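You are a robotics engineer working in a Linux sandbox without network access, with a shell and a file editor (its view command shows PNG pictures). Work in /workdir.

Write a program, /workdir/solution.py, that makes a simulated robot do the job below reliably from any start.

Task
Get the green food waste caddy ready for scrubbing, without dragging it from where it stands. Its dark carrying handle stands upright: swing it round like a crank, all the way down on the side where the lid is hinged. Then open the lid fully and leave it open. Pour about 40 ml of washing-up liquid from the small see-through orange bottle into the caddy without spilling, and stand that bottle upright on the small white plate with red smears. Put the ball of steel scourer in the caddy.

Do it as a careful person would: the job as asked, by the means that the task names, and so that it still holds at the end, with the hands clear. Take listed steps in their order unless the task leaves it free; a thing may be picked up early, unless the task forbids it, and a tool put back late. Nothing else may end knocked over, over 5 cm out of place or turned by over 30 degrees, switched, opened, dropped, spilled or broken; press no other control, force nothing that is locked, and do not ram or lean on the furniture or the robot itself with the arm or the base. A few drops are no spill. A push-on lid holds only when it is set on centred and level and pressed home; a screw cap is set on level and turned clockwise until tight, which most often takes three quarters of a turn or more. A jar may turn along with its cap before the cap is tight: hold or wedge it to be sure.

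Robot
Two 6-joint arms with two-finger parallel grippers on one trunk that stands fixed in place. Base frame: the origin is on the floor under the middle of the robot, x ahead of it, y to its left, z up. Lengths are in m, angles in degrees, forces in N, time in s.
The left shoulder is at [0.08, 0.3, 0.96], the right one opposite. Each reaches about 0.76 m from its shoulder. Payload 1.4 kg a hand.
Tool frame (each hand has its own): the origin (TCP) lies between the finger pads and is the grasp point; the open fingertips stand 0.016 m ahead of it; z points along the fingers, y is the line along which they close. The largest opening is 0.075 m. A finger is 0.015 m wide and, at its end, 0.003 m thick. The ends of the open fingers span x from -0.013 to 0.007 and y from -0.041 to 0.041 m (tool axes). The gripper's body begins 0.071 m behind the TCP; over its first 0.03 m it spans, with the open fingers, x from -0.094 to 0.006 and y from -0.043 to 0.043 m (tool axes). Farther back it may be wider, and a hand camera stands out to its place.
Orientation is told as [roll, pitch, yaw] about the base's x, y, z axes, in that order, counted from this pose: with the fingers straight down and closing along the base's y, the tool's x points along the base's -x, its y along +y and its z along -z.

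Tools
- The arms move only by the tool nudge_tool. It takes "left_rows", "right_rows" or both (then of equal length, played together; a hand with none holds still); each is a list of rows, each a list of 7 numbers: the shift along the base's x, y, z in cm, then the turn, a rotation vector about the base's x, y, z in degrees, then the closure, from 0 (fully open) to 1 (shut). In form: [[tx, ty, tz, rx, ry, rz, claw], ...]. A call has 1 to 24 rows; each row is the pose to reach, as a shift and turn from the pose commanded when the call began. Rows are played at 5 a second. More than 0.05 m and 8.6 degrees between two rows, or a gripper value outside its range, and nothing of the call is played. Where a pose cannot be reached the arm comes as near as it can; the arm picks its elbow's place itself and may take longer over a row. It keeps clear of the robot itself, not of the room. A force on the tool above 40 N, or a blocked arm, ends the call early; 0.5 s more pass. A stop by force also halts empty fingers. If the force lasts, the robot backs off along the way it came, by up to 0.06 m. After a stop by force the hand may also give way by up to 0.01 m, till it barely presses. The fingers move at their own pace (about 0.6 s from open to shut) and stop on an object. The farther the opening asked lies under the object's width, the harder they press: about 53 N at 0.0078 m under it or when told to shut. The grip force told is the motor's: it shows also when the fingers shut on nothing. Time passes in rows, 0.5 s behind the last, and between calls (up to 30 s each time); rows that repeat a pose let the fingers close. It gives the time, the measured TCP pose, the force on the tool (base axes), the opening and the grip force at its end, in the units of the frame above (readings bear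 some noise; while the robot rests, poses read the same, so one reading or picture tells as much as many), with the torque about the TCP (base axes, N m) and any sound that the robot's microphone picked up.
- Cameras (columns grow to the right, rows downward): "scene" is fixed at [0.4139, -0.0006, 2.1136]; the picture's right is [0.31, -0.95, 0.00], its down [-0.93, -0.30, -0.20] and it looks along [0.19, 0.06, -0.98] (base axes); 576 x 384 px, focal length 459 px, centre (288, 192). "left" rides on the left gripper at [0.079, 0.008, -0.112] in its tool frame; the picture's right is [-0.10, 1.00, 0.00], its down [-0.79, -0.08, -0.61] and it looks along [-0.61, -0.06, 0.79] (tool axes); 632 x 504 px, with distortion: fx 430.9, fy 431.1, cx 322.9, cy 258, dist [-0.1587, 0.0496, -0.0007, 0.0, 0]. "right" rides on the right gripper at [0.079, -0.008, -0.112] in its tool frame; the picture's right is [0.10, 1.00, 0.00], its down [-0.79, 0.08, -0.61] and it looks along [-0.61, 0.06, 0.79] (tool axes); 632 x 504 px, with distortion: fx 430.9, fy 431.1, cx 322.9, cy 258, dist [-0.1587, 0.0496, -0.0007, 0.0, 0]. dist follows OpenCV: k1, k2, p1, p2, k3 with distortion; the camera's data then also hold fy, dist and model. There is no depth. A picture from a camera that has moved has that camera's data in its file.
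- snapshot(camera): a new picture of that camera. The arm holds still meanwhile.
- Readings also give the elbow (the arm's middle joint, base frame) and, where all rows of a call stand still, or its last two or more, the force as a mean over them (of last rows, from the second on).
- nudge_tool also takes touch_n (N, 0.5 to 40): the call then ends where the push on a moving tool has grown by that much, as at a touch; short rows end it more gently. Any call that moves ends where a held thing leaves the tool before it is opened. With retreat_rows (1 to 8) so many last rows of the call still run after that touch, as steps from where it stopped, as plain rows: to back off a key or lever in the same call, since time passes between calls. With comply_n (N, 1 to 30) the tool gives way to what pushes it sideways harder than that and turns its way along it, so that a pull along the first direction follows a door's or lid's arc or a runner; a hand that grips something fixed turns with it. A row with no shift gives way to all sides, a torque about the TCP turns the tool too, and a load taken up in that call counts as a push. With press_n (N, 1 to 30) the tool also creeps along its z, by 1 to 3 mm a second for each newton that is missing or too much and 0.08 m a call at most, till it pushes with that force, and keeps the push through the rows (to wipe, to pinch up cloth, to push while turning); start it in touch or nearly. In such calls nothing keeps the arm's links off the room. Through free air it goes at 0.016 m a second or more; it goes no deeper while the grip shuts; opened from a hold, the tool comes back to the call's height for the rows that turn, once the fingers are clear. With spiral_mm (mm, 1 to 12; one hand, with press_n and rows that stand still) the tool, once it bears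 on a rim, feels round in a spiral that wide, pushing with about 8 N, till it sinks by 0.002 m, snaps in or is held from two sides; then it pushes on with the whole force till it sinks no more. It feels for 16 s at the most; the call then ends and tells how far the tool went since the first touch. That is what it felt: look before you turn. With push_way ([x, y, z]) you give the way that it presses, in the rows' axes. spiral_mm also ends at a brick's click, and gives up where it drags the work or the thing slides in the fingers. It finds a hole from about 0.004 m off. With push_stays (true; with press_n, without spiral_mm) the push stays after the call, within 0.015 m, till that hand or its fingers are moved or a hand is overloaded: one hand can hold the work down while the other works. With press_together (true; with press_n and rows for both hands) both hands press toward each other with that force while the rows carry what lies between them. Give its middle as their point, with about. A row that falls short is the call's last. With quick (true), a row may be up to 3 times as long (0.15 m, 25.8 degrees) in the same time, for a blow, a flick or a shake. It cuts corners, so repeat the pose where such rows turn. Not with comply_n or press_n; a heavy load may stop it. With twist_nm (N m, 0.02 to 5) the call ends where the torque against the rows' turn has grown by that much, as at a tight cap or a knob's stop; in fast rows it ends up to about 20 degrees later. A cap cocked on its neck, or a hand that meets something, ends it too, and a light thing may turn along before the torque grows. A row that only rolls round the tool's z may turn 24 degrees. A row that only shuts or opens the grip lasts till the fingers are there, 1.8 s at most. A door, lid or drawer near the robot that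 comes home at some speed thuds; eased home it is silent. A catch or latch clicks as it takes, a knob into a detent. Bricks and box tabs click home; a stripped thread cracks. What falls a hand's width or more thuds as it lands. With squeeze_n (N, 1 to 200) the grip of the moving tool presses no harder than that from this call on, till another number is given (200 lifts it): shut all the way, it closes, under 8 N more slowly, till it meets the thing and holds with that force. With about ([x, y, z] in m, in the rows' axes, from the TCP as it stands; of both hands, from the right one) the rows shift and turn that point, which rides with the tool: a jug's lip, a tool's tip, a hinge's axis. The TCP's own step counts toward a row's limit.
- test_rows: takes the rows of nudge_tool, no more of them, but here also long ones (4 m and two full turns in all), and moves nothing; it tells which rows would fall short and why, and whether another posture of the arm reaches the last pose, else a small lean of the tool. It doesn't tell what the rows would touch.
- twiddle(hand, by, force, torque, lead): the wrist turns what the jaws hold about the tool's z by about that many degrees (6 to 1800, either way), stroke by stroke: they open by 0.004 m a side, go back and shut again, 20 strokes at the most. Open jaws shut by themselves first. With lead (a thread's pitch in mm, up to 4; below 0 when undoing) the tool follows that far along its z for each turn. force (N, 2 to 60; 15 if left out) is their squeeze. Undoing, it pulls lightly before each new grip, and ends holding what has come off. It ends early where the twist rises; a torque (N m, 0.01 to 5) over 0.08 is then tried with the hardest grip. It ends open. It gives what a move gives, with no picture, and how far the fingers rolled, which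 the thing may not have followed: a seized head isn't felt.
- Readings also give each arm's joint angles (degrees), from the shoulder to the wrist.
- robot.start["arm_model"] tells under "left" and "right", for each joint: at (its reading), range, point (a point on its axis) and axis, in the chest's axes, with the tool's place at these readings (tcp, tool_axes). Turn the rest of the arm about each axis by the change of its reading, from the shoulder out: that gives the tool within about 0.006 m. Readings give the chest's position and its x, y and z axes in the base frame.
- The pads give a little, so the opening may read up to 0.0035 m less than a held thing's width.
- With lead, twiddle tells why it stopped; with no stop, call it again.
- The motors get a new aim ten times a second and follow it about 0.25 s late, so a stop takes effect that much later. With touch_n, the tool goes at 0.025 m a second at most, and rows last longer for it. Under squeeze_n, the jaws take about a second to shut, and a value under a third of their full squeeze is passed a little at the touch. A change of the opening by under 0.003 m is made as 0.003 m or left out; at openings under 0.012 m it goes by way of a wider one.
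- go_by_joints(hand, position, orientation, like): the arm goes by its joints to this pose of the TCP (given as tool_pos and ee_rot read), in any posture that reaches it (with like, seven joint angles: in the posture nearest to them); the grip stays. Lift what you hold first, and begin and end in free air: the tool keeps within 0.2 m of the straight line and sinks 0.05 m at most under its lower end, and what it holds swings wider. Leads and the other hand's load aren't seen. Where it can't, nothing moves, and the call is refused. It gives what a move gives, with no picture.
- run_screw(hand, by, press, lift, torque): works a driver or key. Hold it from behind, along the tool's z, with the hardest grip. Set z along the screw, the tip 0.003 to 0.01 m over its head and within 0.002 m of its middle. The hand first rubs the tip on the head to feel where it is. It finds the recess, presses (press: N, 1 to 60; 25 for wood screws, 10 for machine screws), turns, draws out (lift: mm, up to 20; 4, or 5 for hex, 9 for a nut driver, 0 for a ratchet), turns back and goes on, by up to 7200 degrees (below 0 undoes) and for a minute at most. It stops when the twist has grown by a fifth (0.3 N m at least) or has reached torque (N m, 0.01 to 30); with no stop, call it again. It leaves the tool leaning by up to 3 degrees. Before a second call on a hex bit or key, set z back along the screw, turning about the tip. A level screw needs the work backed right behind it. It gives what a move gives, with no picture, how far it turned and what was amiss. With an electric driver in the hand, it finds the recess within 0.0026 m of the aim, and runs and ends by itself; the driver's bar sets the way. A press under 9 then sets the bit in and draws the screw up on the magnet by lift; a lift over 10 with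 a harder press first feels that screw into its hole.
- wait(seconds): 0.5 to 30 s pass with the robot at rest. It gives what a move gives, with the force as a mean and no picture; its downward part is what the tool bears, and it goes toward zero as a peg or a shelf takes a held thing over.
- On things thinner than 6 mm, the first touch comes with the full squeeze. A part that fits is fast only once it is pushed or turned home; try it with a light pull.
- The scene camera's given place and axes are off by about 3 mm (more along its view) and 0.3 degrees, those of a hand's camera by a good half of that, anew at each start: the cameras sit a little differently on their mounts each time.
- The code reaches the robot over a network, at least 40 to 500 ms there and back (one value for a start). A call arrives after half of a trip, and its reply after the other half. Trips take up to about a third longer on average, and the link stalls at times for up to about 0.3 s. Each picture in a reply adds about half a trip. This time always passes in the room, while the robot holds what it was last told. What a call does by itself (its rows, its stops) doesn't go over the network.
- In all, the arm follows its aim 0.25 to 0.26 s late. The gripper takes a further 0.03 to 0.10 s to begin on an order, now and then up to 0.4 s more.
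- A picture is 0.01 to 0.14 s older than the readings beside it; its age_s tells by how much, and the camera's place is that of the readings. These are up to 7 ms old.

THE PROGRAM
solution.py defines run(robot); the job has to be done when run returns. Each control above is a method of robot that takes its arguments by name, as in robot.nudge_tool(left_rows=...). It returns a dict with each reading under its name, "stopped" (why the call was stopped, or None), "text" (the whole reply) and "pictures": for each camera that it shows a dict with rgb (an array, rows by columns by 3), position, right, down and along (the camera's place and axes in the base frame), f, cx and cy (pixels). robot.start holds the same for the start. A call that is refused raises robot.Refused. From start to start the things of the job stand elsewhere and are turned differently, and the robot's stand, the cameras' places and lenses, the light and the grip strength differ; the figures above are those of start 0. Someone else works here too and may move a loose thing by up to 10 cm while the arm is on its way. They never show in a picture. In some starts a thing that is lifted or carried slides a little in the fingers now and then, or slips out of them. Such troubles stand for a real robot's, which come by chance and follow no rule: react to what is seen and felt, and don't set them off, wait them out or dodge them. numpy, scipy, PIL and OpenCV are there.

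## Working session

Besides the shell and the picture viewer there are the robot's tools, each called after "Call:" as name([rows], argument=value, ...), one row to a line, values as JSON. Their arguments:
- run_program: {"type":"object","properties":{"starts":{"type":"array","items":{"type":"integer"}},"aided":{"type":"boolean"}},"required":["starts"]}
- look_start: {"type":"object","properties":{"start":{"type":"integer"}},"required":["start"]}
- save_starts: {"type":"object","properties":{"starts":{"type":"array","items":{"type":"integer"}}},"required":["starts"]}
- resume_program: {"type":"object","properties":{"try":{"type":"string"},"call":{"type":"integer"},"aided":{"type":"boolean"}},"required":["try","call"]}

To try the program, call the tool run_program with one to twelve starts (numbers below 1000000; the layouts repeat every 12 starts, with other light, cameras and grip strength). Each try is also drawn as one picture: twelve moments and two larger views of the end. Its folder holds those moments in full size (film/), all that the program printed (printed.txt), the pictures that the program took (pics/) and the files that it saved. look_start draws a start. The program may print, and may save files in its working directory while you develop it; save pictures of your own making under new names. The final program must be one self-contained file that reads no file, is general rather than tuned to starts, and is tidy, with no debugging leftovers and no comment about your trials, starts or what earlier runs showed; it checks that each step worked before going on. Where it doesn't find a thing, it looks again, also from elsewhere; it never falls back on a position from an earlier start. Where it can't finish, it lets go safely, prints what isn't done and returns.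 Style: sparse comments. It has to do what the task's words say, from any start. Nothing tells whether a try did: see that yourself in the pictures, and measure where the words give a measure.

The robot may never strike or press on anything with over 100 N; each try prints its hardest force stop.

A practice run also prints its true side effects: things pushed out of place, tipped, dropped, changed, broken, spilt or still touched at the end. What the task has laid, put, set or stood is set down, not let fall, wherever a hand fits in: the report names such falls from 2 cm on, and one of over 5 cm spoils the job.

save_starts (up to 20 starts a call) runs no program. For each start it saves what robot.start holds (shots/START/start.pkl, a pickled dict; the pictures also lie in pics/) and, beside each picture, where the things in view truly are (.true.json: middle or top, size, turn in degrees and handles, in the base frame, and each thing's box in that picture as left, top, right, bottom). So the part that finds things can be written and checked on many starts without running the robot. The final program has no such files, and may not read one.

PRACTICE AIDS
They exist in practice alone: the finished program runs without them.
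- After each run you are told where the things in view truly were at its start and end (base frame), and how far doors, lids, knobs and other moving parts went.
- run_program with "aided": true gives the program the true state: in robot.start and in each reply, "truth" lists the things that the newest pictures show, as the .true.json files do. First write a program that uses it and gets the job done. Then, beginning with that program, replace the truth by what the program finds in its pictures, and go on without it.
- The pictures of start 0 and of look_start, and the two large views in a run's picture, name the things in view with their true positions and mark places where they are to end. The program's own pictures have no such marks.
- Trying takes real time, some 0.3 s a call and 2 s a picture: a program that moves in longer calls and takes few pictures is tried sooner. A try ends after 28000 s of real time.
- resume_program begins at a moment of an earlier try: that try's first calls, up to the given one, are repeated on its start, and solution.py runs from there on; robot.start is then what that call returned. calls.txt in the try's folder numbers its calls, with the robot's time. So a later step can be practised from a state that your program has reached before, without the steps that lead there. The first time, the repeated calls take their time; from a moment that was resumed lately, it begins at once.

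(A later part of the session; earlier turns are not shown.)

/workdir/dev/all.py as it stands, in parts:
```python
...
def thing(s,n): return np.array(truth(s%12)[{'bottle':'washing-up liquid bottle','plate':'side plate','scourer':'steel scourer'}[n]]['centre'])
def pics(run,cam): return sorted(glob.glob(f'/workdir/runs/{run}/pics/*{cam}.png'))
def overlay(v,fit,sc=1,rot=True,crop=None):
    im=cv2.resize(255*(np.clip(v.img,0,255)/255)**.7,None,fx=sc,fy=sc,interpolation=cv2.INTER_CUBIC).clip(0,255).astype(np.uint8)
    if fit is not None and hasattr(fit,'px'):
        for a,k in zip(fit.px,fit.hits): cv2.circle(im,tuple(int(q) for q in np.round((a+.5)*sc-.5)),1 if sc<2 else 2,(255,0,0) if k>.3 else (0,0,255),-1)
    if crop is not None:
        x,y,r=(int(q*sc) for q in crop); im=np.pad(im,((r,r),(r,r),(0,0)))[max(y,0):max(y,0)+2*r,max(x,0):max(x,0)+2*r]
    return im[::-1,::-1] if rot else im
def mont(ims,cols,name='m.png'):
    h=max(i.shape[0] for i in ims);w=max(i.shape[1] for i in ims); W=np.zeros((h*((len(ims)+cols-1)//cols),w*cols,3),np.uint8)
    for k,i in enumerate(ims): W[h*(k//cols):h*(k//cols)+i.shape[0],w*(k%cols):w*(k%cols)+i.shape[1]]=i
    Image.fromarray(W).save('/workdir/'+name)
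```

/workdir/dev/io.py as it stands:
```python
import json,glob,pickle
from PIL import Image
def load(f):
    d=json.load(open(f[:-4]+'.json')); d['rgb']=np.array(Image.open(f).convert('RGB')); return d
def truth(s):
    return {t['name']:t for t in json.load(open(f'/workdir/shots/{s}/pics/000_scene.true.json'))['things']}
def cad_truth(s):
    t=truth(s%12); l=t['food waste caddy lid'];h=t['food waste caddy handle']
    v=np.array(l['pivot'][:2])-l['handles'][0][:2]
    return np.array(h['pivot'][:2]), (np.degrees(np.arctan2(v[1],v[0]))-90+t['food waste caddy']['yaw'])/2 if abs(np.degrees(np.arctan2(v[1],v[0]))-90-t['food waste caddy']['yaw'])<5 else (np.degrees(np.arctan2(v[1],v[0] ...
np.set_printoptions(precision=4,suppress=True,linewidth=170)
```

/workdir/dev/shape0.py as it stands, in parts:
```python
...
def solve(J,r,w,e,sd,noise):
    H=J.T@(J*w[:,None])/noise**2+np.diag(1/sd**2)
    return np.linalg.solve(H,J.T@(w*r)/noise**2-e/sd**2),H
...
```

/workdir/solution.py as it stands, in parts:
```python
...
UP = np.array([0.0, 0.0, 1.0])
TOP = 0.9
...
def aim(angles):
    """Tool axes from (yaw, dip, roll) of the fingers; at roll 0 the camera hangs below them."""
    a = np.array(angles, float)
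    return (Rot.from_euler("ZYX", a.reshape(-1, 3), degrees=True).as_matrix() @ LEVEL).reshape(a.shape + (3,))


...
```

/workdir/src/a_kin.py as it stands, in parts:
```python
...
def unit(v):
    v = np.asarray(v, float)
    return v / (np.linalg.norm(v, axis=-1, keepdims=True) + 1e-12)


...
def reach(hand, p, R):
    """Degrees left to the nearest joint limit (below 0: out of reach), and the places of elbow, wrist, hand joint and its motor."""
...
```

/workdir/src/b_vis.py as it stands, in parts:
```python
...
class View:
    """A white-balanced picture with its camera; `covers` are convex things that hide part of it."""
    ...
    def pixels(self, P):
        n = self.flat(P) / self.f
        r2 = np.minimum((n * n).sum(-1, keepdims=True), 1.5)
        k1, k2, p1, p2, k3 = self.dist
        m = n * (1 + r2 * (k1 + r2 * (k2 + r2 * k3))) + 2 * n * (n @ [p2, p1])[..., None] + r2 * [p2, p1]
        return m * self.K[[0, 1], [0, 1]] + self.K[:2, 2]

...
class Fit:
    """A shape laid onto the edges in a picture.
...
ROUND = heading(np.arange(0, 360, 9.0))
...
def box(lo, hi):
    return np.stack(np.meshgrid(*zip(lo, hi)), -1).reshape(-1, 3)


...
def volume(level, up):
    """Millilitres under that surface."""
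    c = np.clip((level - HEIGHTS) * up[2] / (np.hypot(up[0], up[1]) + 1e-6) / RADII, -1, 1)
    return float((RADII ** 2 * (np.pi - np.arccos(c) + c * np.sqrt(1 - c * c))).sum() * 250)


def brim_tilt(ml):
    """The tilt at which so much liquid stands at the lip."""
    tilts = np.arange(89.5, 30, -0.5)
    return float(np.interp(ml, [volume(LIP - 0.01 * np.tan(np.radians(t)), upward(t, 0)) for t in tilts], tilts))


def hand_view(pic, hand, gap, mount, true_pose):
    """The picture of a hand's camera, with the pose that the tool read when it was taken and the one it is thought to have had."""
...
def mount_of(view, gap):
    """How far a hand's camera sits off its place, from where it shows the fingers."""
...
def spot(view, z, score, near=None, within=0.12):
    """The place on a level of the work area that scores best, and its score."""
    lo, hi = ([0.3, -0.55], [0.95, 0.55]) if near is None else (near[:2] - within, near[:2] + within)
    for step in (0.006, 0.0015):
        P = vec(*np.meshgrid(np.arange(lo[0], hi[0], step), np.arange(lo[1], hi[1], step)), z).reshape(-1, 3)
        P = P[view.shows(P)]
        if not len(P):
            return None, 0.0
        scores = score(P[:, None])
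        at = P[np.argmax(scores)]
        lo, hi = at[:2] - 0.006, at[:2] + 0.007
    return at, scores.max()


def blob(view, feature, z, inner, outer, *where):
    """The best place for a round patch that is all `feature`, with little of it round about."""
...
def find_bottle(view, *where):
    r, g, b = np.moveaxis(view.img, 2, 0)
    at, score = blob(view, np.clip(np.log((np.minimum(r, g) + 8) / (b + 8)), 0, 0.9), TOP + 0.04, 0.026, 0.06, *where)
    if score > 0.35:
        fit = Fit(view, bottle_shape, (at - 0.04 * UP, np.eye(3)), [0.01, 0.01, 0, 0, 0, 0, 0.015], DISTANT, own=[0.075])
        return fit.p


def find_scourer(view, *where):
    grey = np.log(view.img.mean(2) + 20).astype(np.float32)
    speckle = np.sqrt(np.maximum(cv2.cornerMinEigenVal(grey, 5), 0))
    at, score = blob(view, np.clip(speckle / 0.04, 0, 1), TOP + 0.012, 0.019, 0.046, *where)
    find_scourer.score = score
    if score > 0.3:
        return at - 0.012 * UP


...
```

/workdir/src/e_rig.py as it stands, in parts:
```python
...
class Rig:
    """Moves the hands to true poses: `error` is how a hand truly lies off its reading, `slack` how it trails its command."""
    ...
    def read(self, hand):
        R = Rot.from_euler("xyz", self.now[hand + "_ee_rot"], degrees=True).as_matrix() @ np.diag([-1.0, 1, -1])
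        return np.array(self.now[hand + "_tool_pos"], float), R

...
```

View /workdir/m.png

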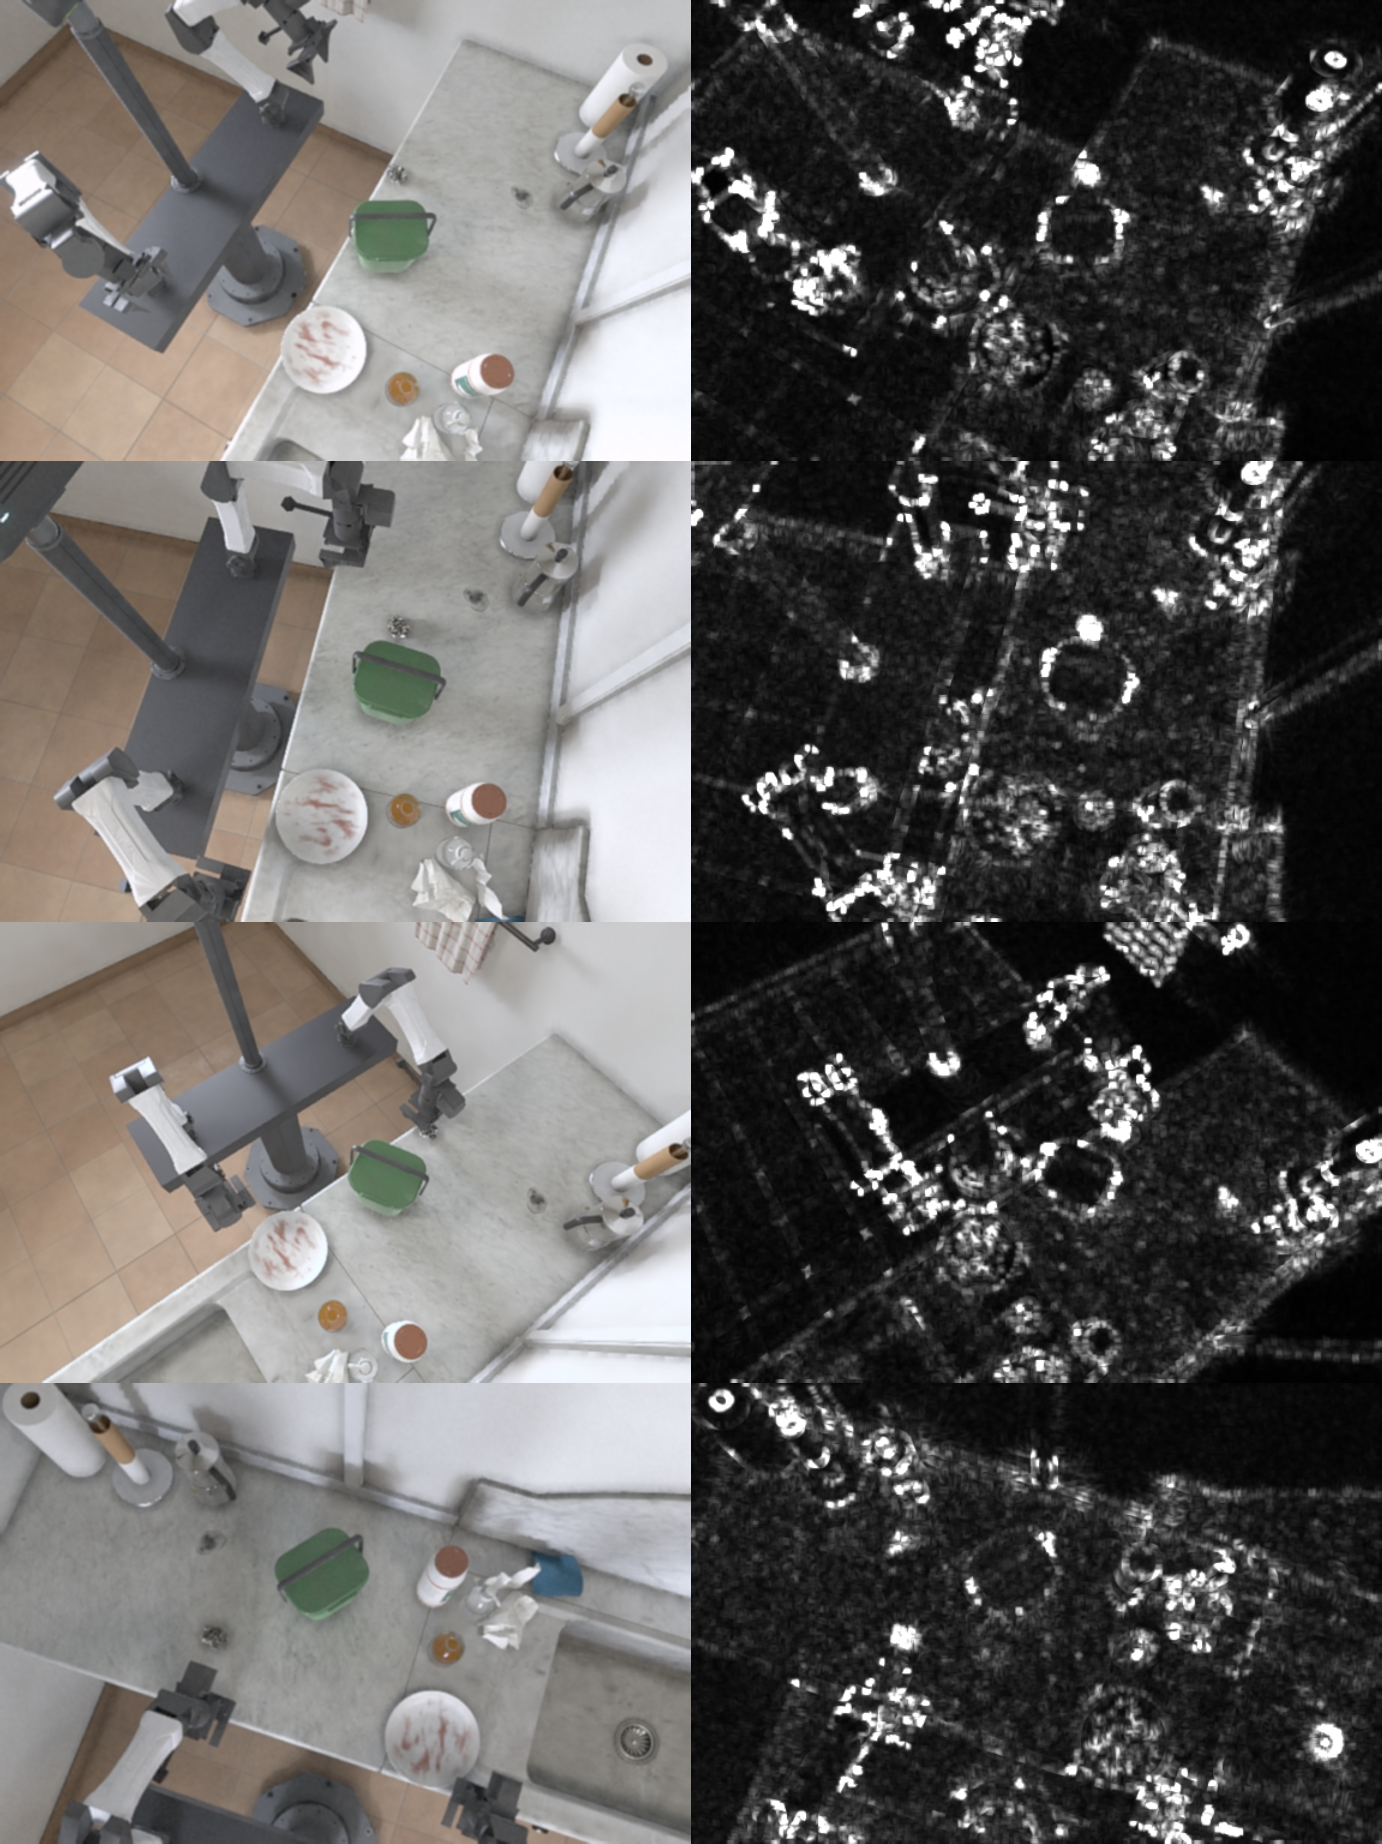

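```bash
cd /workdir; python3 - <<'E'
s=open('src/b_vis.py').read()
s=s.replace("np.clip(speckle / 0.04, 0, 1)","np.clip(speckle / 0.13, 0, 1)")
s=s.replace("    if score > 0.35:\n        fit = Fit(view, bottle","    find_bottle.score = score\n    if score > 0.2:\n        fit = Fit(view, bottle")
open('src/b_vis.py','w').write(s)
E
cat > t.py <<'E'
exec(open('dev/all.py').read())
np.set_printoptions(precision=1)
fs=[(s,f'runs/014_start{s}/pics/002_scene.png') for s in range(36,48)]+[(s,f'shots/{s}/pics/000_scene.png') for s in range(32)]
for s,f in fs:
    v=View(load(f)); t=time.time(); out=[s]
    for n,fn in (('bottle',find_bottle),('scourer',find_scourer)):
        a=fn(v); out+=[n[0],None if a is None else 1e3*(a-thing(s,n))[:2],'%.2f'%getattr(fn,'score',0)]
        c=v.pixels(thing(s,n)).astype(int); 
        if n=='bottle': out+=[np.median(v.img[c[1]-6:c[1]+7,c[0]-6:c[0]+7].reshape(-1,3),0).round()]
        v2=View(load(f)); v2.covers=[box(thing(s,n)-.05,thing(s,n)+.05)]; a=fn(v2); out+=['2nd %.2f'%fn.score]
    print(*out)
E
python3 t.py
```

```text
36 b [8.4 4.4] 0.40 [96. 66. 38.] 2nd 0.19 s [-6.  6.] 0.75 2nd 0.47
37 b [7.1 0.7] 0.48 [106.  67.  31.] 2nd 0.19 s [6.5 5. ] 0.82 2nd 0.41
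38 b [ 2.3 -3.7] 0.48 [111.  72.  37.] 2nd 0.19 s [7.  2.5] 0.86 2nd 0.43
39 b [13.4  0.3] 0.44 [136.  88.  46.] 2nd 0.10 s [-0.5  7. ] 0.89 2nd 0.36
40 b [-3.5  5.9] 0.37 [120.  80.  47.] 2nd 0.17 s [-7.5  6. ] 0.82 2nd 0.45
41 b [6.5 0.5] 0.40 [121.  80.  43.] 2nd 0.18 s [7. 4.] 0.86 2nd 0.42
42 b [ 3.8 -7.8] 0.49 [115.  73.  35.] 2nd 0.08 s [  4. -10.] 0.83 2nd 0.36
43 b [7.5 0.2] 0.40 [94. 62. 37.] 2nd 0.17 s [2.  6.5] 0.85 2nd 0.33
44 b [-1.8  4.2] 0.45 [130.  86.  47.] 2nd 0.18 s [1.5 0. ] 0.75 2nd 0.51
45 b [-1.3  4.9] 0.44 [115.  73.  33.] 2nd 0.14 s [-8. 19.] 0.87 2nd 0.38
46 b [ 7.1 -9.4] 0.44 [135.  86.  43.] 2nd 0.18 s [ 7.5 -4.5] 0.87 2nd 0.36
47 b [ 5.1 -7.2] 0.41 [97. 63. 34.] 2nd 0.18 s [ 10.5 -11.5] 0.81 2nd 0.44
0 b [  6.8 -10.3] 0.35 [91. 62. 37.] 2nd 0.16 s [-7.5  4.5] 0.68 2nd 0.41
1 b [11. -3.] 0.44 [135.  88.  50.] 2nd 0.17 s [ 6.5 -5.5] 0.79 2nd 0.51
2 b [-6.  -7.2] 0.39 [130.  85.  45.] 2nd 0.12 s [-6.5 -8. ] 0.85 2nd 0.49
3 b [ 6.6 -5.1] 0.39 [135.  91.  54.] 2nd 0.16 s [-3.5 -2. ] 0.78 2nd 0.37
4 b [1.  9.5] 0.43 [108.  69.  31.] 2nd 0.16 s [-1.5  7.5] 0.79 2nd 0.37
5 b [0.3 0.9] 0.43 [118.  78.  42.] 2nd 0.21 s [ 1.  -0.5] 0.88 2nd 0.49
6 b [-1.5  9.1] 0.54 [120.  74.  31.] 2nd 0.13 s [-2. 11.] 0.86 2nd 0.49
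7 b [-0.9 -6.2] 0.43 [132.  89.  55.] 2nd 0.24 s [ 2.  -2.5] 0.88 2nd 0.38
8 b [6.7 0.6] 0.45 [134.  87.  42.] 2nd 0.23 s [22.5  4.5] 0.65 2nd 0.60
9 b [ 4.4 -2.1] 0.45 [127.  83.  44.] 2nd 0.18 s [ 4.  -9.5] 0.88 2nd 0.45
10 b [ 3.9 -3.2] 0.40 [133.  87.  47.] 2nd 0.19 s [ 4.5 -9. ] 0.88 2nd 0.51
11 b [11.3  0.5] 0.45 [109.  71.  36.] 2nd 0.20 s [ 10.5 -10. ] 0.80 2nd 0.46
12 b [-6.8 -2.9] 0.39 [125.  86.  57.] 2nd 0.23 s [-1.5 -6. ] 0.79 2nd 0.38
13 b [ 3.6 -2.3] 0.43 [115.  74.  38.] 2nd 0.16 s [-2.5  2. ] 0.87 2nd 0.40
14 b [-0.7  1.6] 0.39 [119.  76.  37.] 2nd 0.14 s [-5.  -0.5] 0.86 2nd 0.39
15 b [ 2.5 -2.9] 0.50 [120.  78.  39.] 2nd 0.20 s [ 2.5 -6.5] 0.81 2nd 0.46
16 b [0.4 4.5] 0.43 [101.  65.  30.] 2nd 0.16 s [-3.   4.5] 0.85 2nd 0.34
17 b [ 1.7 -4.9] 0.42 [123.  81.  44.] 2nd 0.20 s [  2.5 -12.5] 0.89 2nd 0.48
18 b [16.4  1.4] 0.45 [116.  75.  40.] 2nd 0.10 s [1. 2.] 0.77 2nd 0.44
19 b [0.5 2.5] 0.41 [87. 57. 28.] 2nd 0.16 s [-1.  5.] 0.82 2nd 0.37
20 b [-1.3  1.7] 0.39 [149.  96.  47.] 2nd 0.15 s [12.   4.5] 0.50 2nd 0.34
21 b [-0.1 -3.7] 0.43 [133.  87.  47.] 2nd 0.18 s [-6.5 -2. ] 0.85 2nd 0.41
22 b [ 6.2 -0.8] 0.41 [105.  72.  46.] 2nd 0.18 s [ 3. -3.] 0.85 2nd 0.43
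23 b [-2.  -7.6] 0.47 [109.  70.  36.] 2nd 0.21 s [ 4.5 -7. ] 0.82 2nd 0.48
24 b [ 5.4 -1.1] 0.44 [109.  71.  35.] 2nd 0.18 s [4.5 1.5] 0.83 2nd 0.49
25 b [ 5.9 -6.1] 0.48 [155.  97.  46.] 2nd 0.15 s [ 5.  -2.5] 0.88 2nd 0.43
26 b [-1.6 -8.2] 0.43 [107.  69.  35.] 2nd 0.14 s [ -6.5 -11. ] 0.80 2nd 0.49
27 b [3.8 1.4] 0.40 [132.  84.  41.] 2nd 0.13 s [5.5 7. ] 0.80 2nd 0.46
28 b [-4.5 -3.3] 0.44 [121.  76.  36.] 2nd 0.15 s [-1.5 -4.5] 0.87 2nd 0.36
29 b [-3.2 -0.5] 0.38 [115.  77.  46.] 2nd 0.18 s [1. 4.] 0.83 2nd 0.45
30 b [-1.5 -1.6] 0.44 [124.  80.  40.] 2nd 0.09 s [-8.   0.5] 0.86 2nd 0.44
31 b [ 12.1 -12.1] 0.40 [101.  67.  36.] 2nd 0.19 s [ 0.5 -5.5] 0.86 2nd 0.35
```

```bash
cd /workdir; python3 - <<'E'
s=open('src/b_vis.py').read()
s=s.replace("if score > 0.2:\n        fit = Fit(view, bottle","if score > 0.28:\n        fit = Fit(view, bottle")
s=s.replace('''    for step in (0.006, 0.0015):
''','''    for step in (0.006, 0.002):
''').replace('''        lo, hi = at[:2] - 0.006, at[:2] + 0.007
    return at, scores.max()
''','''        lo, hi = at[:2] - 0.024, at[:2] + 0.025
    return np.average(P, 0, np.maximum(scores - scores.max() + 0.12, 0)), scores.max()
''')
s=s.replace('''    at, score = blob(view, np.clip(speckle / 0.13, 0, 1), TOP + 0.012, 0.019, 0.046, *where)
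''','''    speckle = cv2.GaussianBlur(np.clip(speckle / 0.13, 0, 1), (0, 0), 0.002 * view.f / (view.at[2] - TOP))
    at, score = blob(view, speckle, TOP + 0.012, 0.017, 0.046, *where)
''').replace("    find_scourer.score = score\n    if score > 0.3:","    find_scourer.score = score\n    if score > 0.4:")
open('src/b_vis.py','w').write(s)
E
cat > t.py <<'E'
exec(open('dev/all.py').read())
np.set_printoptions(precision=1)
ims=[]
for s in range(36,48):
    run=f'014_start{s}'; P=pics(run,'left'); same=lambda p,R:(p,R)
    m=mount_of(hand_view(load(P[1]),'left',.0749,0,same),.0749); out=[s,m*1e3]
    v=View(load(f'runs/{run}/pics/002_scene.png')); a=find_scourer(v); out+=['scene',1e3*(a-thing(s,'scourer'))[:2],'%.2f'%find_scourer.score]
    rays=[]
    for k in (3,4):
        v=hand_view(load(P[k]),'left',.0749,m,same); t=thing(s,'scourer')
        a=find_scourer(v,t,.12); out+=[None if a is None else 1e3*(a-t)[:2],'%.2f'%find_scourer.score]
        im=overlay(v,None,.75,False)
        if a is not None:
            rays.append((v.at,unit(a+.012*UP-v.at)))
            for q in v.pixels(a+.012*UP+.028*ROUND): cv2.circle(im,tuple(int(x) for x in q*.75),1,(255,0,0),-1)
        if k==4: ims.append(im[::-1,::-1])
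    if len(rays)==2:
        A=[np.eye(3)-np.outer(d,d) for o,d in rays]; X=np.linalg.solve(sum(A),sum(a@o for a,(o,d) in zip(A,rays))); out+=['tri',1e3*(X-t)]
    print(*out)
mont(ims,4)
E
python3 t.py
```

```text
36 [ 1.5  0.4 -2.5] scene [-4.6  3.2] 0.78 [7.1 2.3] 0.83 [7.1 5.4] 0.77 tri [ 1.3 -1.4  5.5]
37 [-1.8  0.7  0.9] scene [7.7 4.7] 0.82 [ 5.1 -3.1] 0.79 [ 4.8 -3.2] 0.73 tri [ 4.9 -3.   0.1]
38 [-0.2  0.1 -0.8] scene [ 0.4 -1.5] 0.86 [ 9.8 -3.1] 0.61 [10.  -1.3] 0.59 tri [10.2 -2.3 -0.2]
39 [-2.5  1.2  0.8] scene [0.1 7.8] 0.89 [21.5 -1.8] 0.73 [19.5 -4.3] 0.71 tri [21.5 -3.4 -0.7]
40 [ 1.3 -0.   1.4] scene [-6.2  5. ] 0.84 [-7.7 -2.2] 0.75 [-6.1  0.8] 0.68 tri [-16.7   0.1   7.4]
41 [-0.9 -1.5  2. ] scene [6.8 3.1] 0.85 [-8.3  1.1] 0.71 [-6.6  0.2] 0.64 tri [-8.8 -0.8  1.5]
42 [ 1.3  1.6 -2.6] scene [  2.2 -11.1] 0.83 [ 4.  -4.5] 0.73 [ 3.3 -7.6] 0.68 tri [-3.6 -3.9  5.6]
43 [-0.7  1.1  2.1] scene [3.8 4.8] 0.84 [ 11.9 -13.5] 0.75 [ 10.2 -12.9] 0.69 tri [ 14.6 -17.3  -3.6]
44 [0.9 1.8 2.2] scene [0.9 1.3] 0.76 [-2.4 -4.3] 0.59 [ 0.3 -1.7] 0.53 tri [-10.6 -11.4   9.5]
45 [ 0.4 -1.1  0.2] scene [-6.1 13.4] 0.87 [0.3 3.4] 0.74 [2.  4.8] 0.71 tri [-4.9  6.1  4.7]
46 [-1.  -0.  -0.9] scene [ 7.8 -4.9] 0.86 [-0.6 -3.1] 0.79 [ 0.2 -1.1] 0.73 tri [-6.6 -8.   6.6]
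47 [-0.1 -0.4 -1.7] scene [ 6.2 -8.2] 0.83 [-3.3  4.1] 0.69 [-2.8  4.1] 0.64 tri [-4.1  5.1  1.1]
```

View /workdir/m.png

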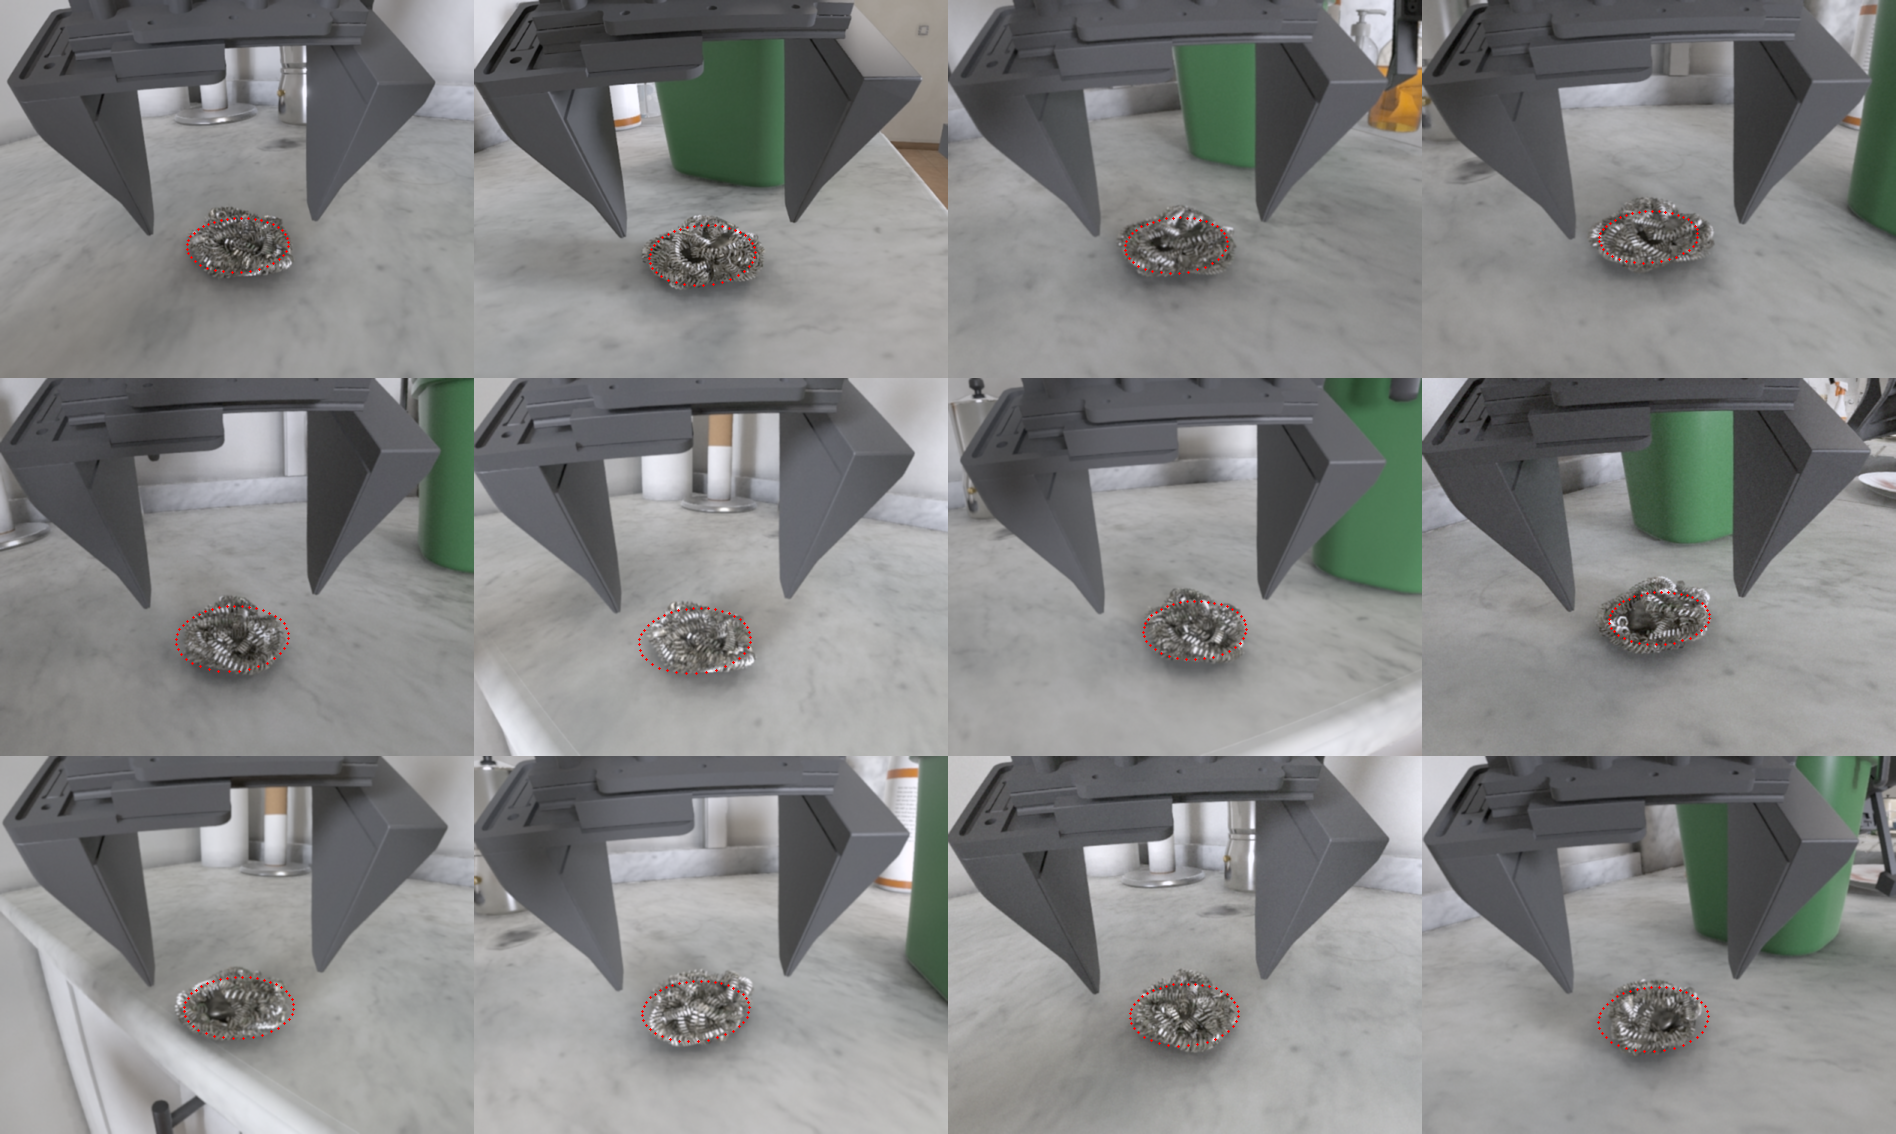

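```bash
cd /workdir
cat > t.py <<'E'
exec(open('dev/all.py').read())
for y in (0,-25,-35):
  for d in (48,55,60):
    print(y,d,[reach('left',np.array(p),aim([y,d,0]))[0].round(1) for p in ((.22,.32,1.13),(.24,.3,1.13),(.25,.3,1.15),(.22,.32,1.17))])
for v in (150,178,200,218,240,260,290): print(v,brim_tilt(v))
print(volume(.07,UP),volume(.085,UP))
E
python3 t.py; sed -n 1,200p dev/e7.py; sed -n 1,60p dev/e5.py
```

```text
0 48 [np.float64(9.2), np.float64(12.5), np.float64(10.0), np.float64(1.7)]
0 55 [np.float64(3.4), np.float64(6.1), np.float64(3.1), np.float64(-4.8)]
0 60 [np.float64(-0.7), np.float64(1.7), np.float64(-1.8), np.float64(-9.5)]
-25 48 [np.float64(-2.5), np.float64(5.8), np.float64(3.4), np.float64(-10.8)]
-25 55 [np.float64(-4.4), np.float64(1.4), np.float64(-1.6), np.float64(-13.2)]
-25 60 [np.float64(-6.5), np.float64(-2.0), np.float64(-5.5), np.float64(-15.7)]
-35 48 [np.float64(-9.8), np.float64(-0.3), np.float64(-2.6), np.float64(-18.5)]
-35 55 [np.float64(-9.6), np.float64(-2.9), np.float64(-6.0), np.float64(-18.8)]
-35 60 [np.float64(-10.5), np.float64(-5.3), np.float64(-8.9), np.float64(-20.0)]
150 85.35512750893622
178 82.63367421085607
200 80.49384166329708
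218 78.71987230078544
240 76.48920535981003
260 74.33831804762222
290 70.35557685625925
224.9247646950586 274.08864768851396


def run(robot):
    np.set_printoptions(suppress=True)
    g = Lab(robot)
    h = "right"
    g.claw["left"] = 0.0
    p, R = g.pose(h)
    g.play({h: g.line(h, [(p + [-0.04, -0.12, 0.03], R)])})
    g.go(h, [0.33, -0.33, 1.14], aim(0, 55))
    h = "left"
    def goto(p, R, step=0.02):
        for k in range(2):
            g.play({h: g.line(h, [(g.cmd[h][0] + p - g.pose(h)[0], R)], step=step)})
    s = np.array([0.492, 0.201, 0.912])
    R = aim(-12, 60)
    g.go(h, s + [-0.08, 0.03, 0.14], R); g.snap(h)
    goto(s + [-0.03, 0.01, 0.06], R); g.snap(h)
    goto(s + [0, 0, 0.008], R); g.snap(h)
    g.play({h: [(*g.cmd[h], 1.0)] * 3}, squeeze_n=15)
    print(g.now["left_finger_gap"], g.now["left_gripper_force"]); g.snap(h)
    goto(s + [-0.08, 0.03, 0.1], R); g.snap(h)
    g.go(h, [0.33, 0.15, 1.14], aim(-30, 55))
    g.go(h, [0.36, 0.0, 1.14], aim(-30, 55))
    R = aim(-25, 48)
    goto(np.array([0.505, 0.005, 1.10]), R); g.snap(h)
    goto(np.array([0.515, 0.005, 1.065]), R); g.snap(h)
    print(g.now["left_finger_gap"])
    g.play({h: [(*g.cmd[h], 0.0)] * 3}); print(g.now.get("heard")); g.snap(h)
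    goto(np.array([0.48, 0.005, 1.12]), R); g.snap(h)
    g.go(h, [0.36, 0.0, 1.14], aim(-30, 55))
    g.go(h, [0.33, 0.3, 1.14], aim(0, 55)); g.snap("scene")


def run(robot):
    np.set_printoptions(suppress=True)
    g = Lab(robot)
    h = "right"
    g.claw["left"] = 1.0
    p, R = g.pose(h)
    g.play({h: g.line(h, [(p + [-0.04, -0.12, 0.03], R)])})
    g.go(h, [0.42, -0.26, 1.12], aim(8, 38))
    b = np.array([0.587, -0.231, 0.96]); R = aim(8, 38); d = unit([np.cos(0.14), np.sin(0.14), 0])
    def goto(p, R, step=0.02):
        for k in range(2):
            g.play({h: g.line(h, [(g.cmd[h][0] + p - g.pose(h)[0], R)], step=step)})
    goto(b - 0.1 * d + [0, 0, 0.02], R); g.snap(h)
    goto(b - 0.055 * d, R)
    v = View(g.snap(h)[0]); v.img = v.balanced(); tp, tR = tool_of(v, h)
    r_, g_, b_ = np.moveaxis(v.img, 2, 0)
    m = ((r_ - b_) > 0.55 * r_) & (r_ > 60)
    row = 190; xs = np.nonzero(m[row])[0]; xs = xs[abs(xs - 322) < 110]
    ray = unit(v.rays(np.array([[xs.min(), row], [xs.max(), row]]))); mid = unit(ray.sum(0))
    c = v.at + mid * 0.19
    lat = (c - tp) @ tR[:, 1]; print("lat", lat, xs.min(), xs.max())
    goto(b - 0.055 * d + lat * tR[:, 1], R); g.snap(h)
    goto(b + lat * tR[:, 1], R, 0.01); g.snap(h)
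    g.play({h: [(*g.cmd[h], 1.0)] * 3}, squeeze_n=25)
    print(g.now["right_finger_gap"], g.now["right_gripper_force"]); g.snap(h)
    goto(b + [0, 0, 0.03], R); g.snap(h)
    lip = np.array([0, 0.0, 0.079])
    R1 = aim(15, 38); ax = -np.array([np.cos(0.26), np.sin(0.26), 0])
    def pose(t):
        T = turn(ax, t)
        return np.array([0.51, -0.005, 1.125 + 0.1 * max(0, 1 - t / 75)]) - T @ lip, T @ R1
    g.play({h: g.line(h, [(np.array([0.55, -0.2, 1.146]), R1), pose(0)]), "left": g.arc("left", *at_cam("left", [0.27, 0.12, 1.17], aim(-30, 48)))})
    g.snap(h, "left", "scene")
    print([t for t in g.truth.values() if "bottle" in t["name"] or t["name"] == "food waste caddy"])
    g.play({h: g.line(h, [pose(t) for t in range(0, 61, 5)])})
    for t in (65, 70, 73, 76, 79, 82, 85):
        print(t, ik(h, *pose(t))[1])
        g.play({h: g.line(h, [pose(t)])})
        g.snap(h, "left")
        print(g.now["time_s"], g.now.get("heard"), [(t["tilt"], t["centre"]) for t in g.truth.values() if "bottle" in t["name"]])
    g.now = robot.wait(seconds=3); g.snap(h, "left")
    g.play({h: g.line(h, [pose(t) for t in range(80, -1, -5)])})
    g.snap(h, "left", "scene")
    print([t for t in g.truth.values() if "bottle" in t["name"] or t["name"] == "food waste caddy"])
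```

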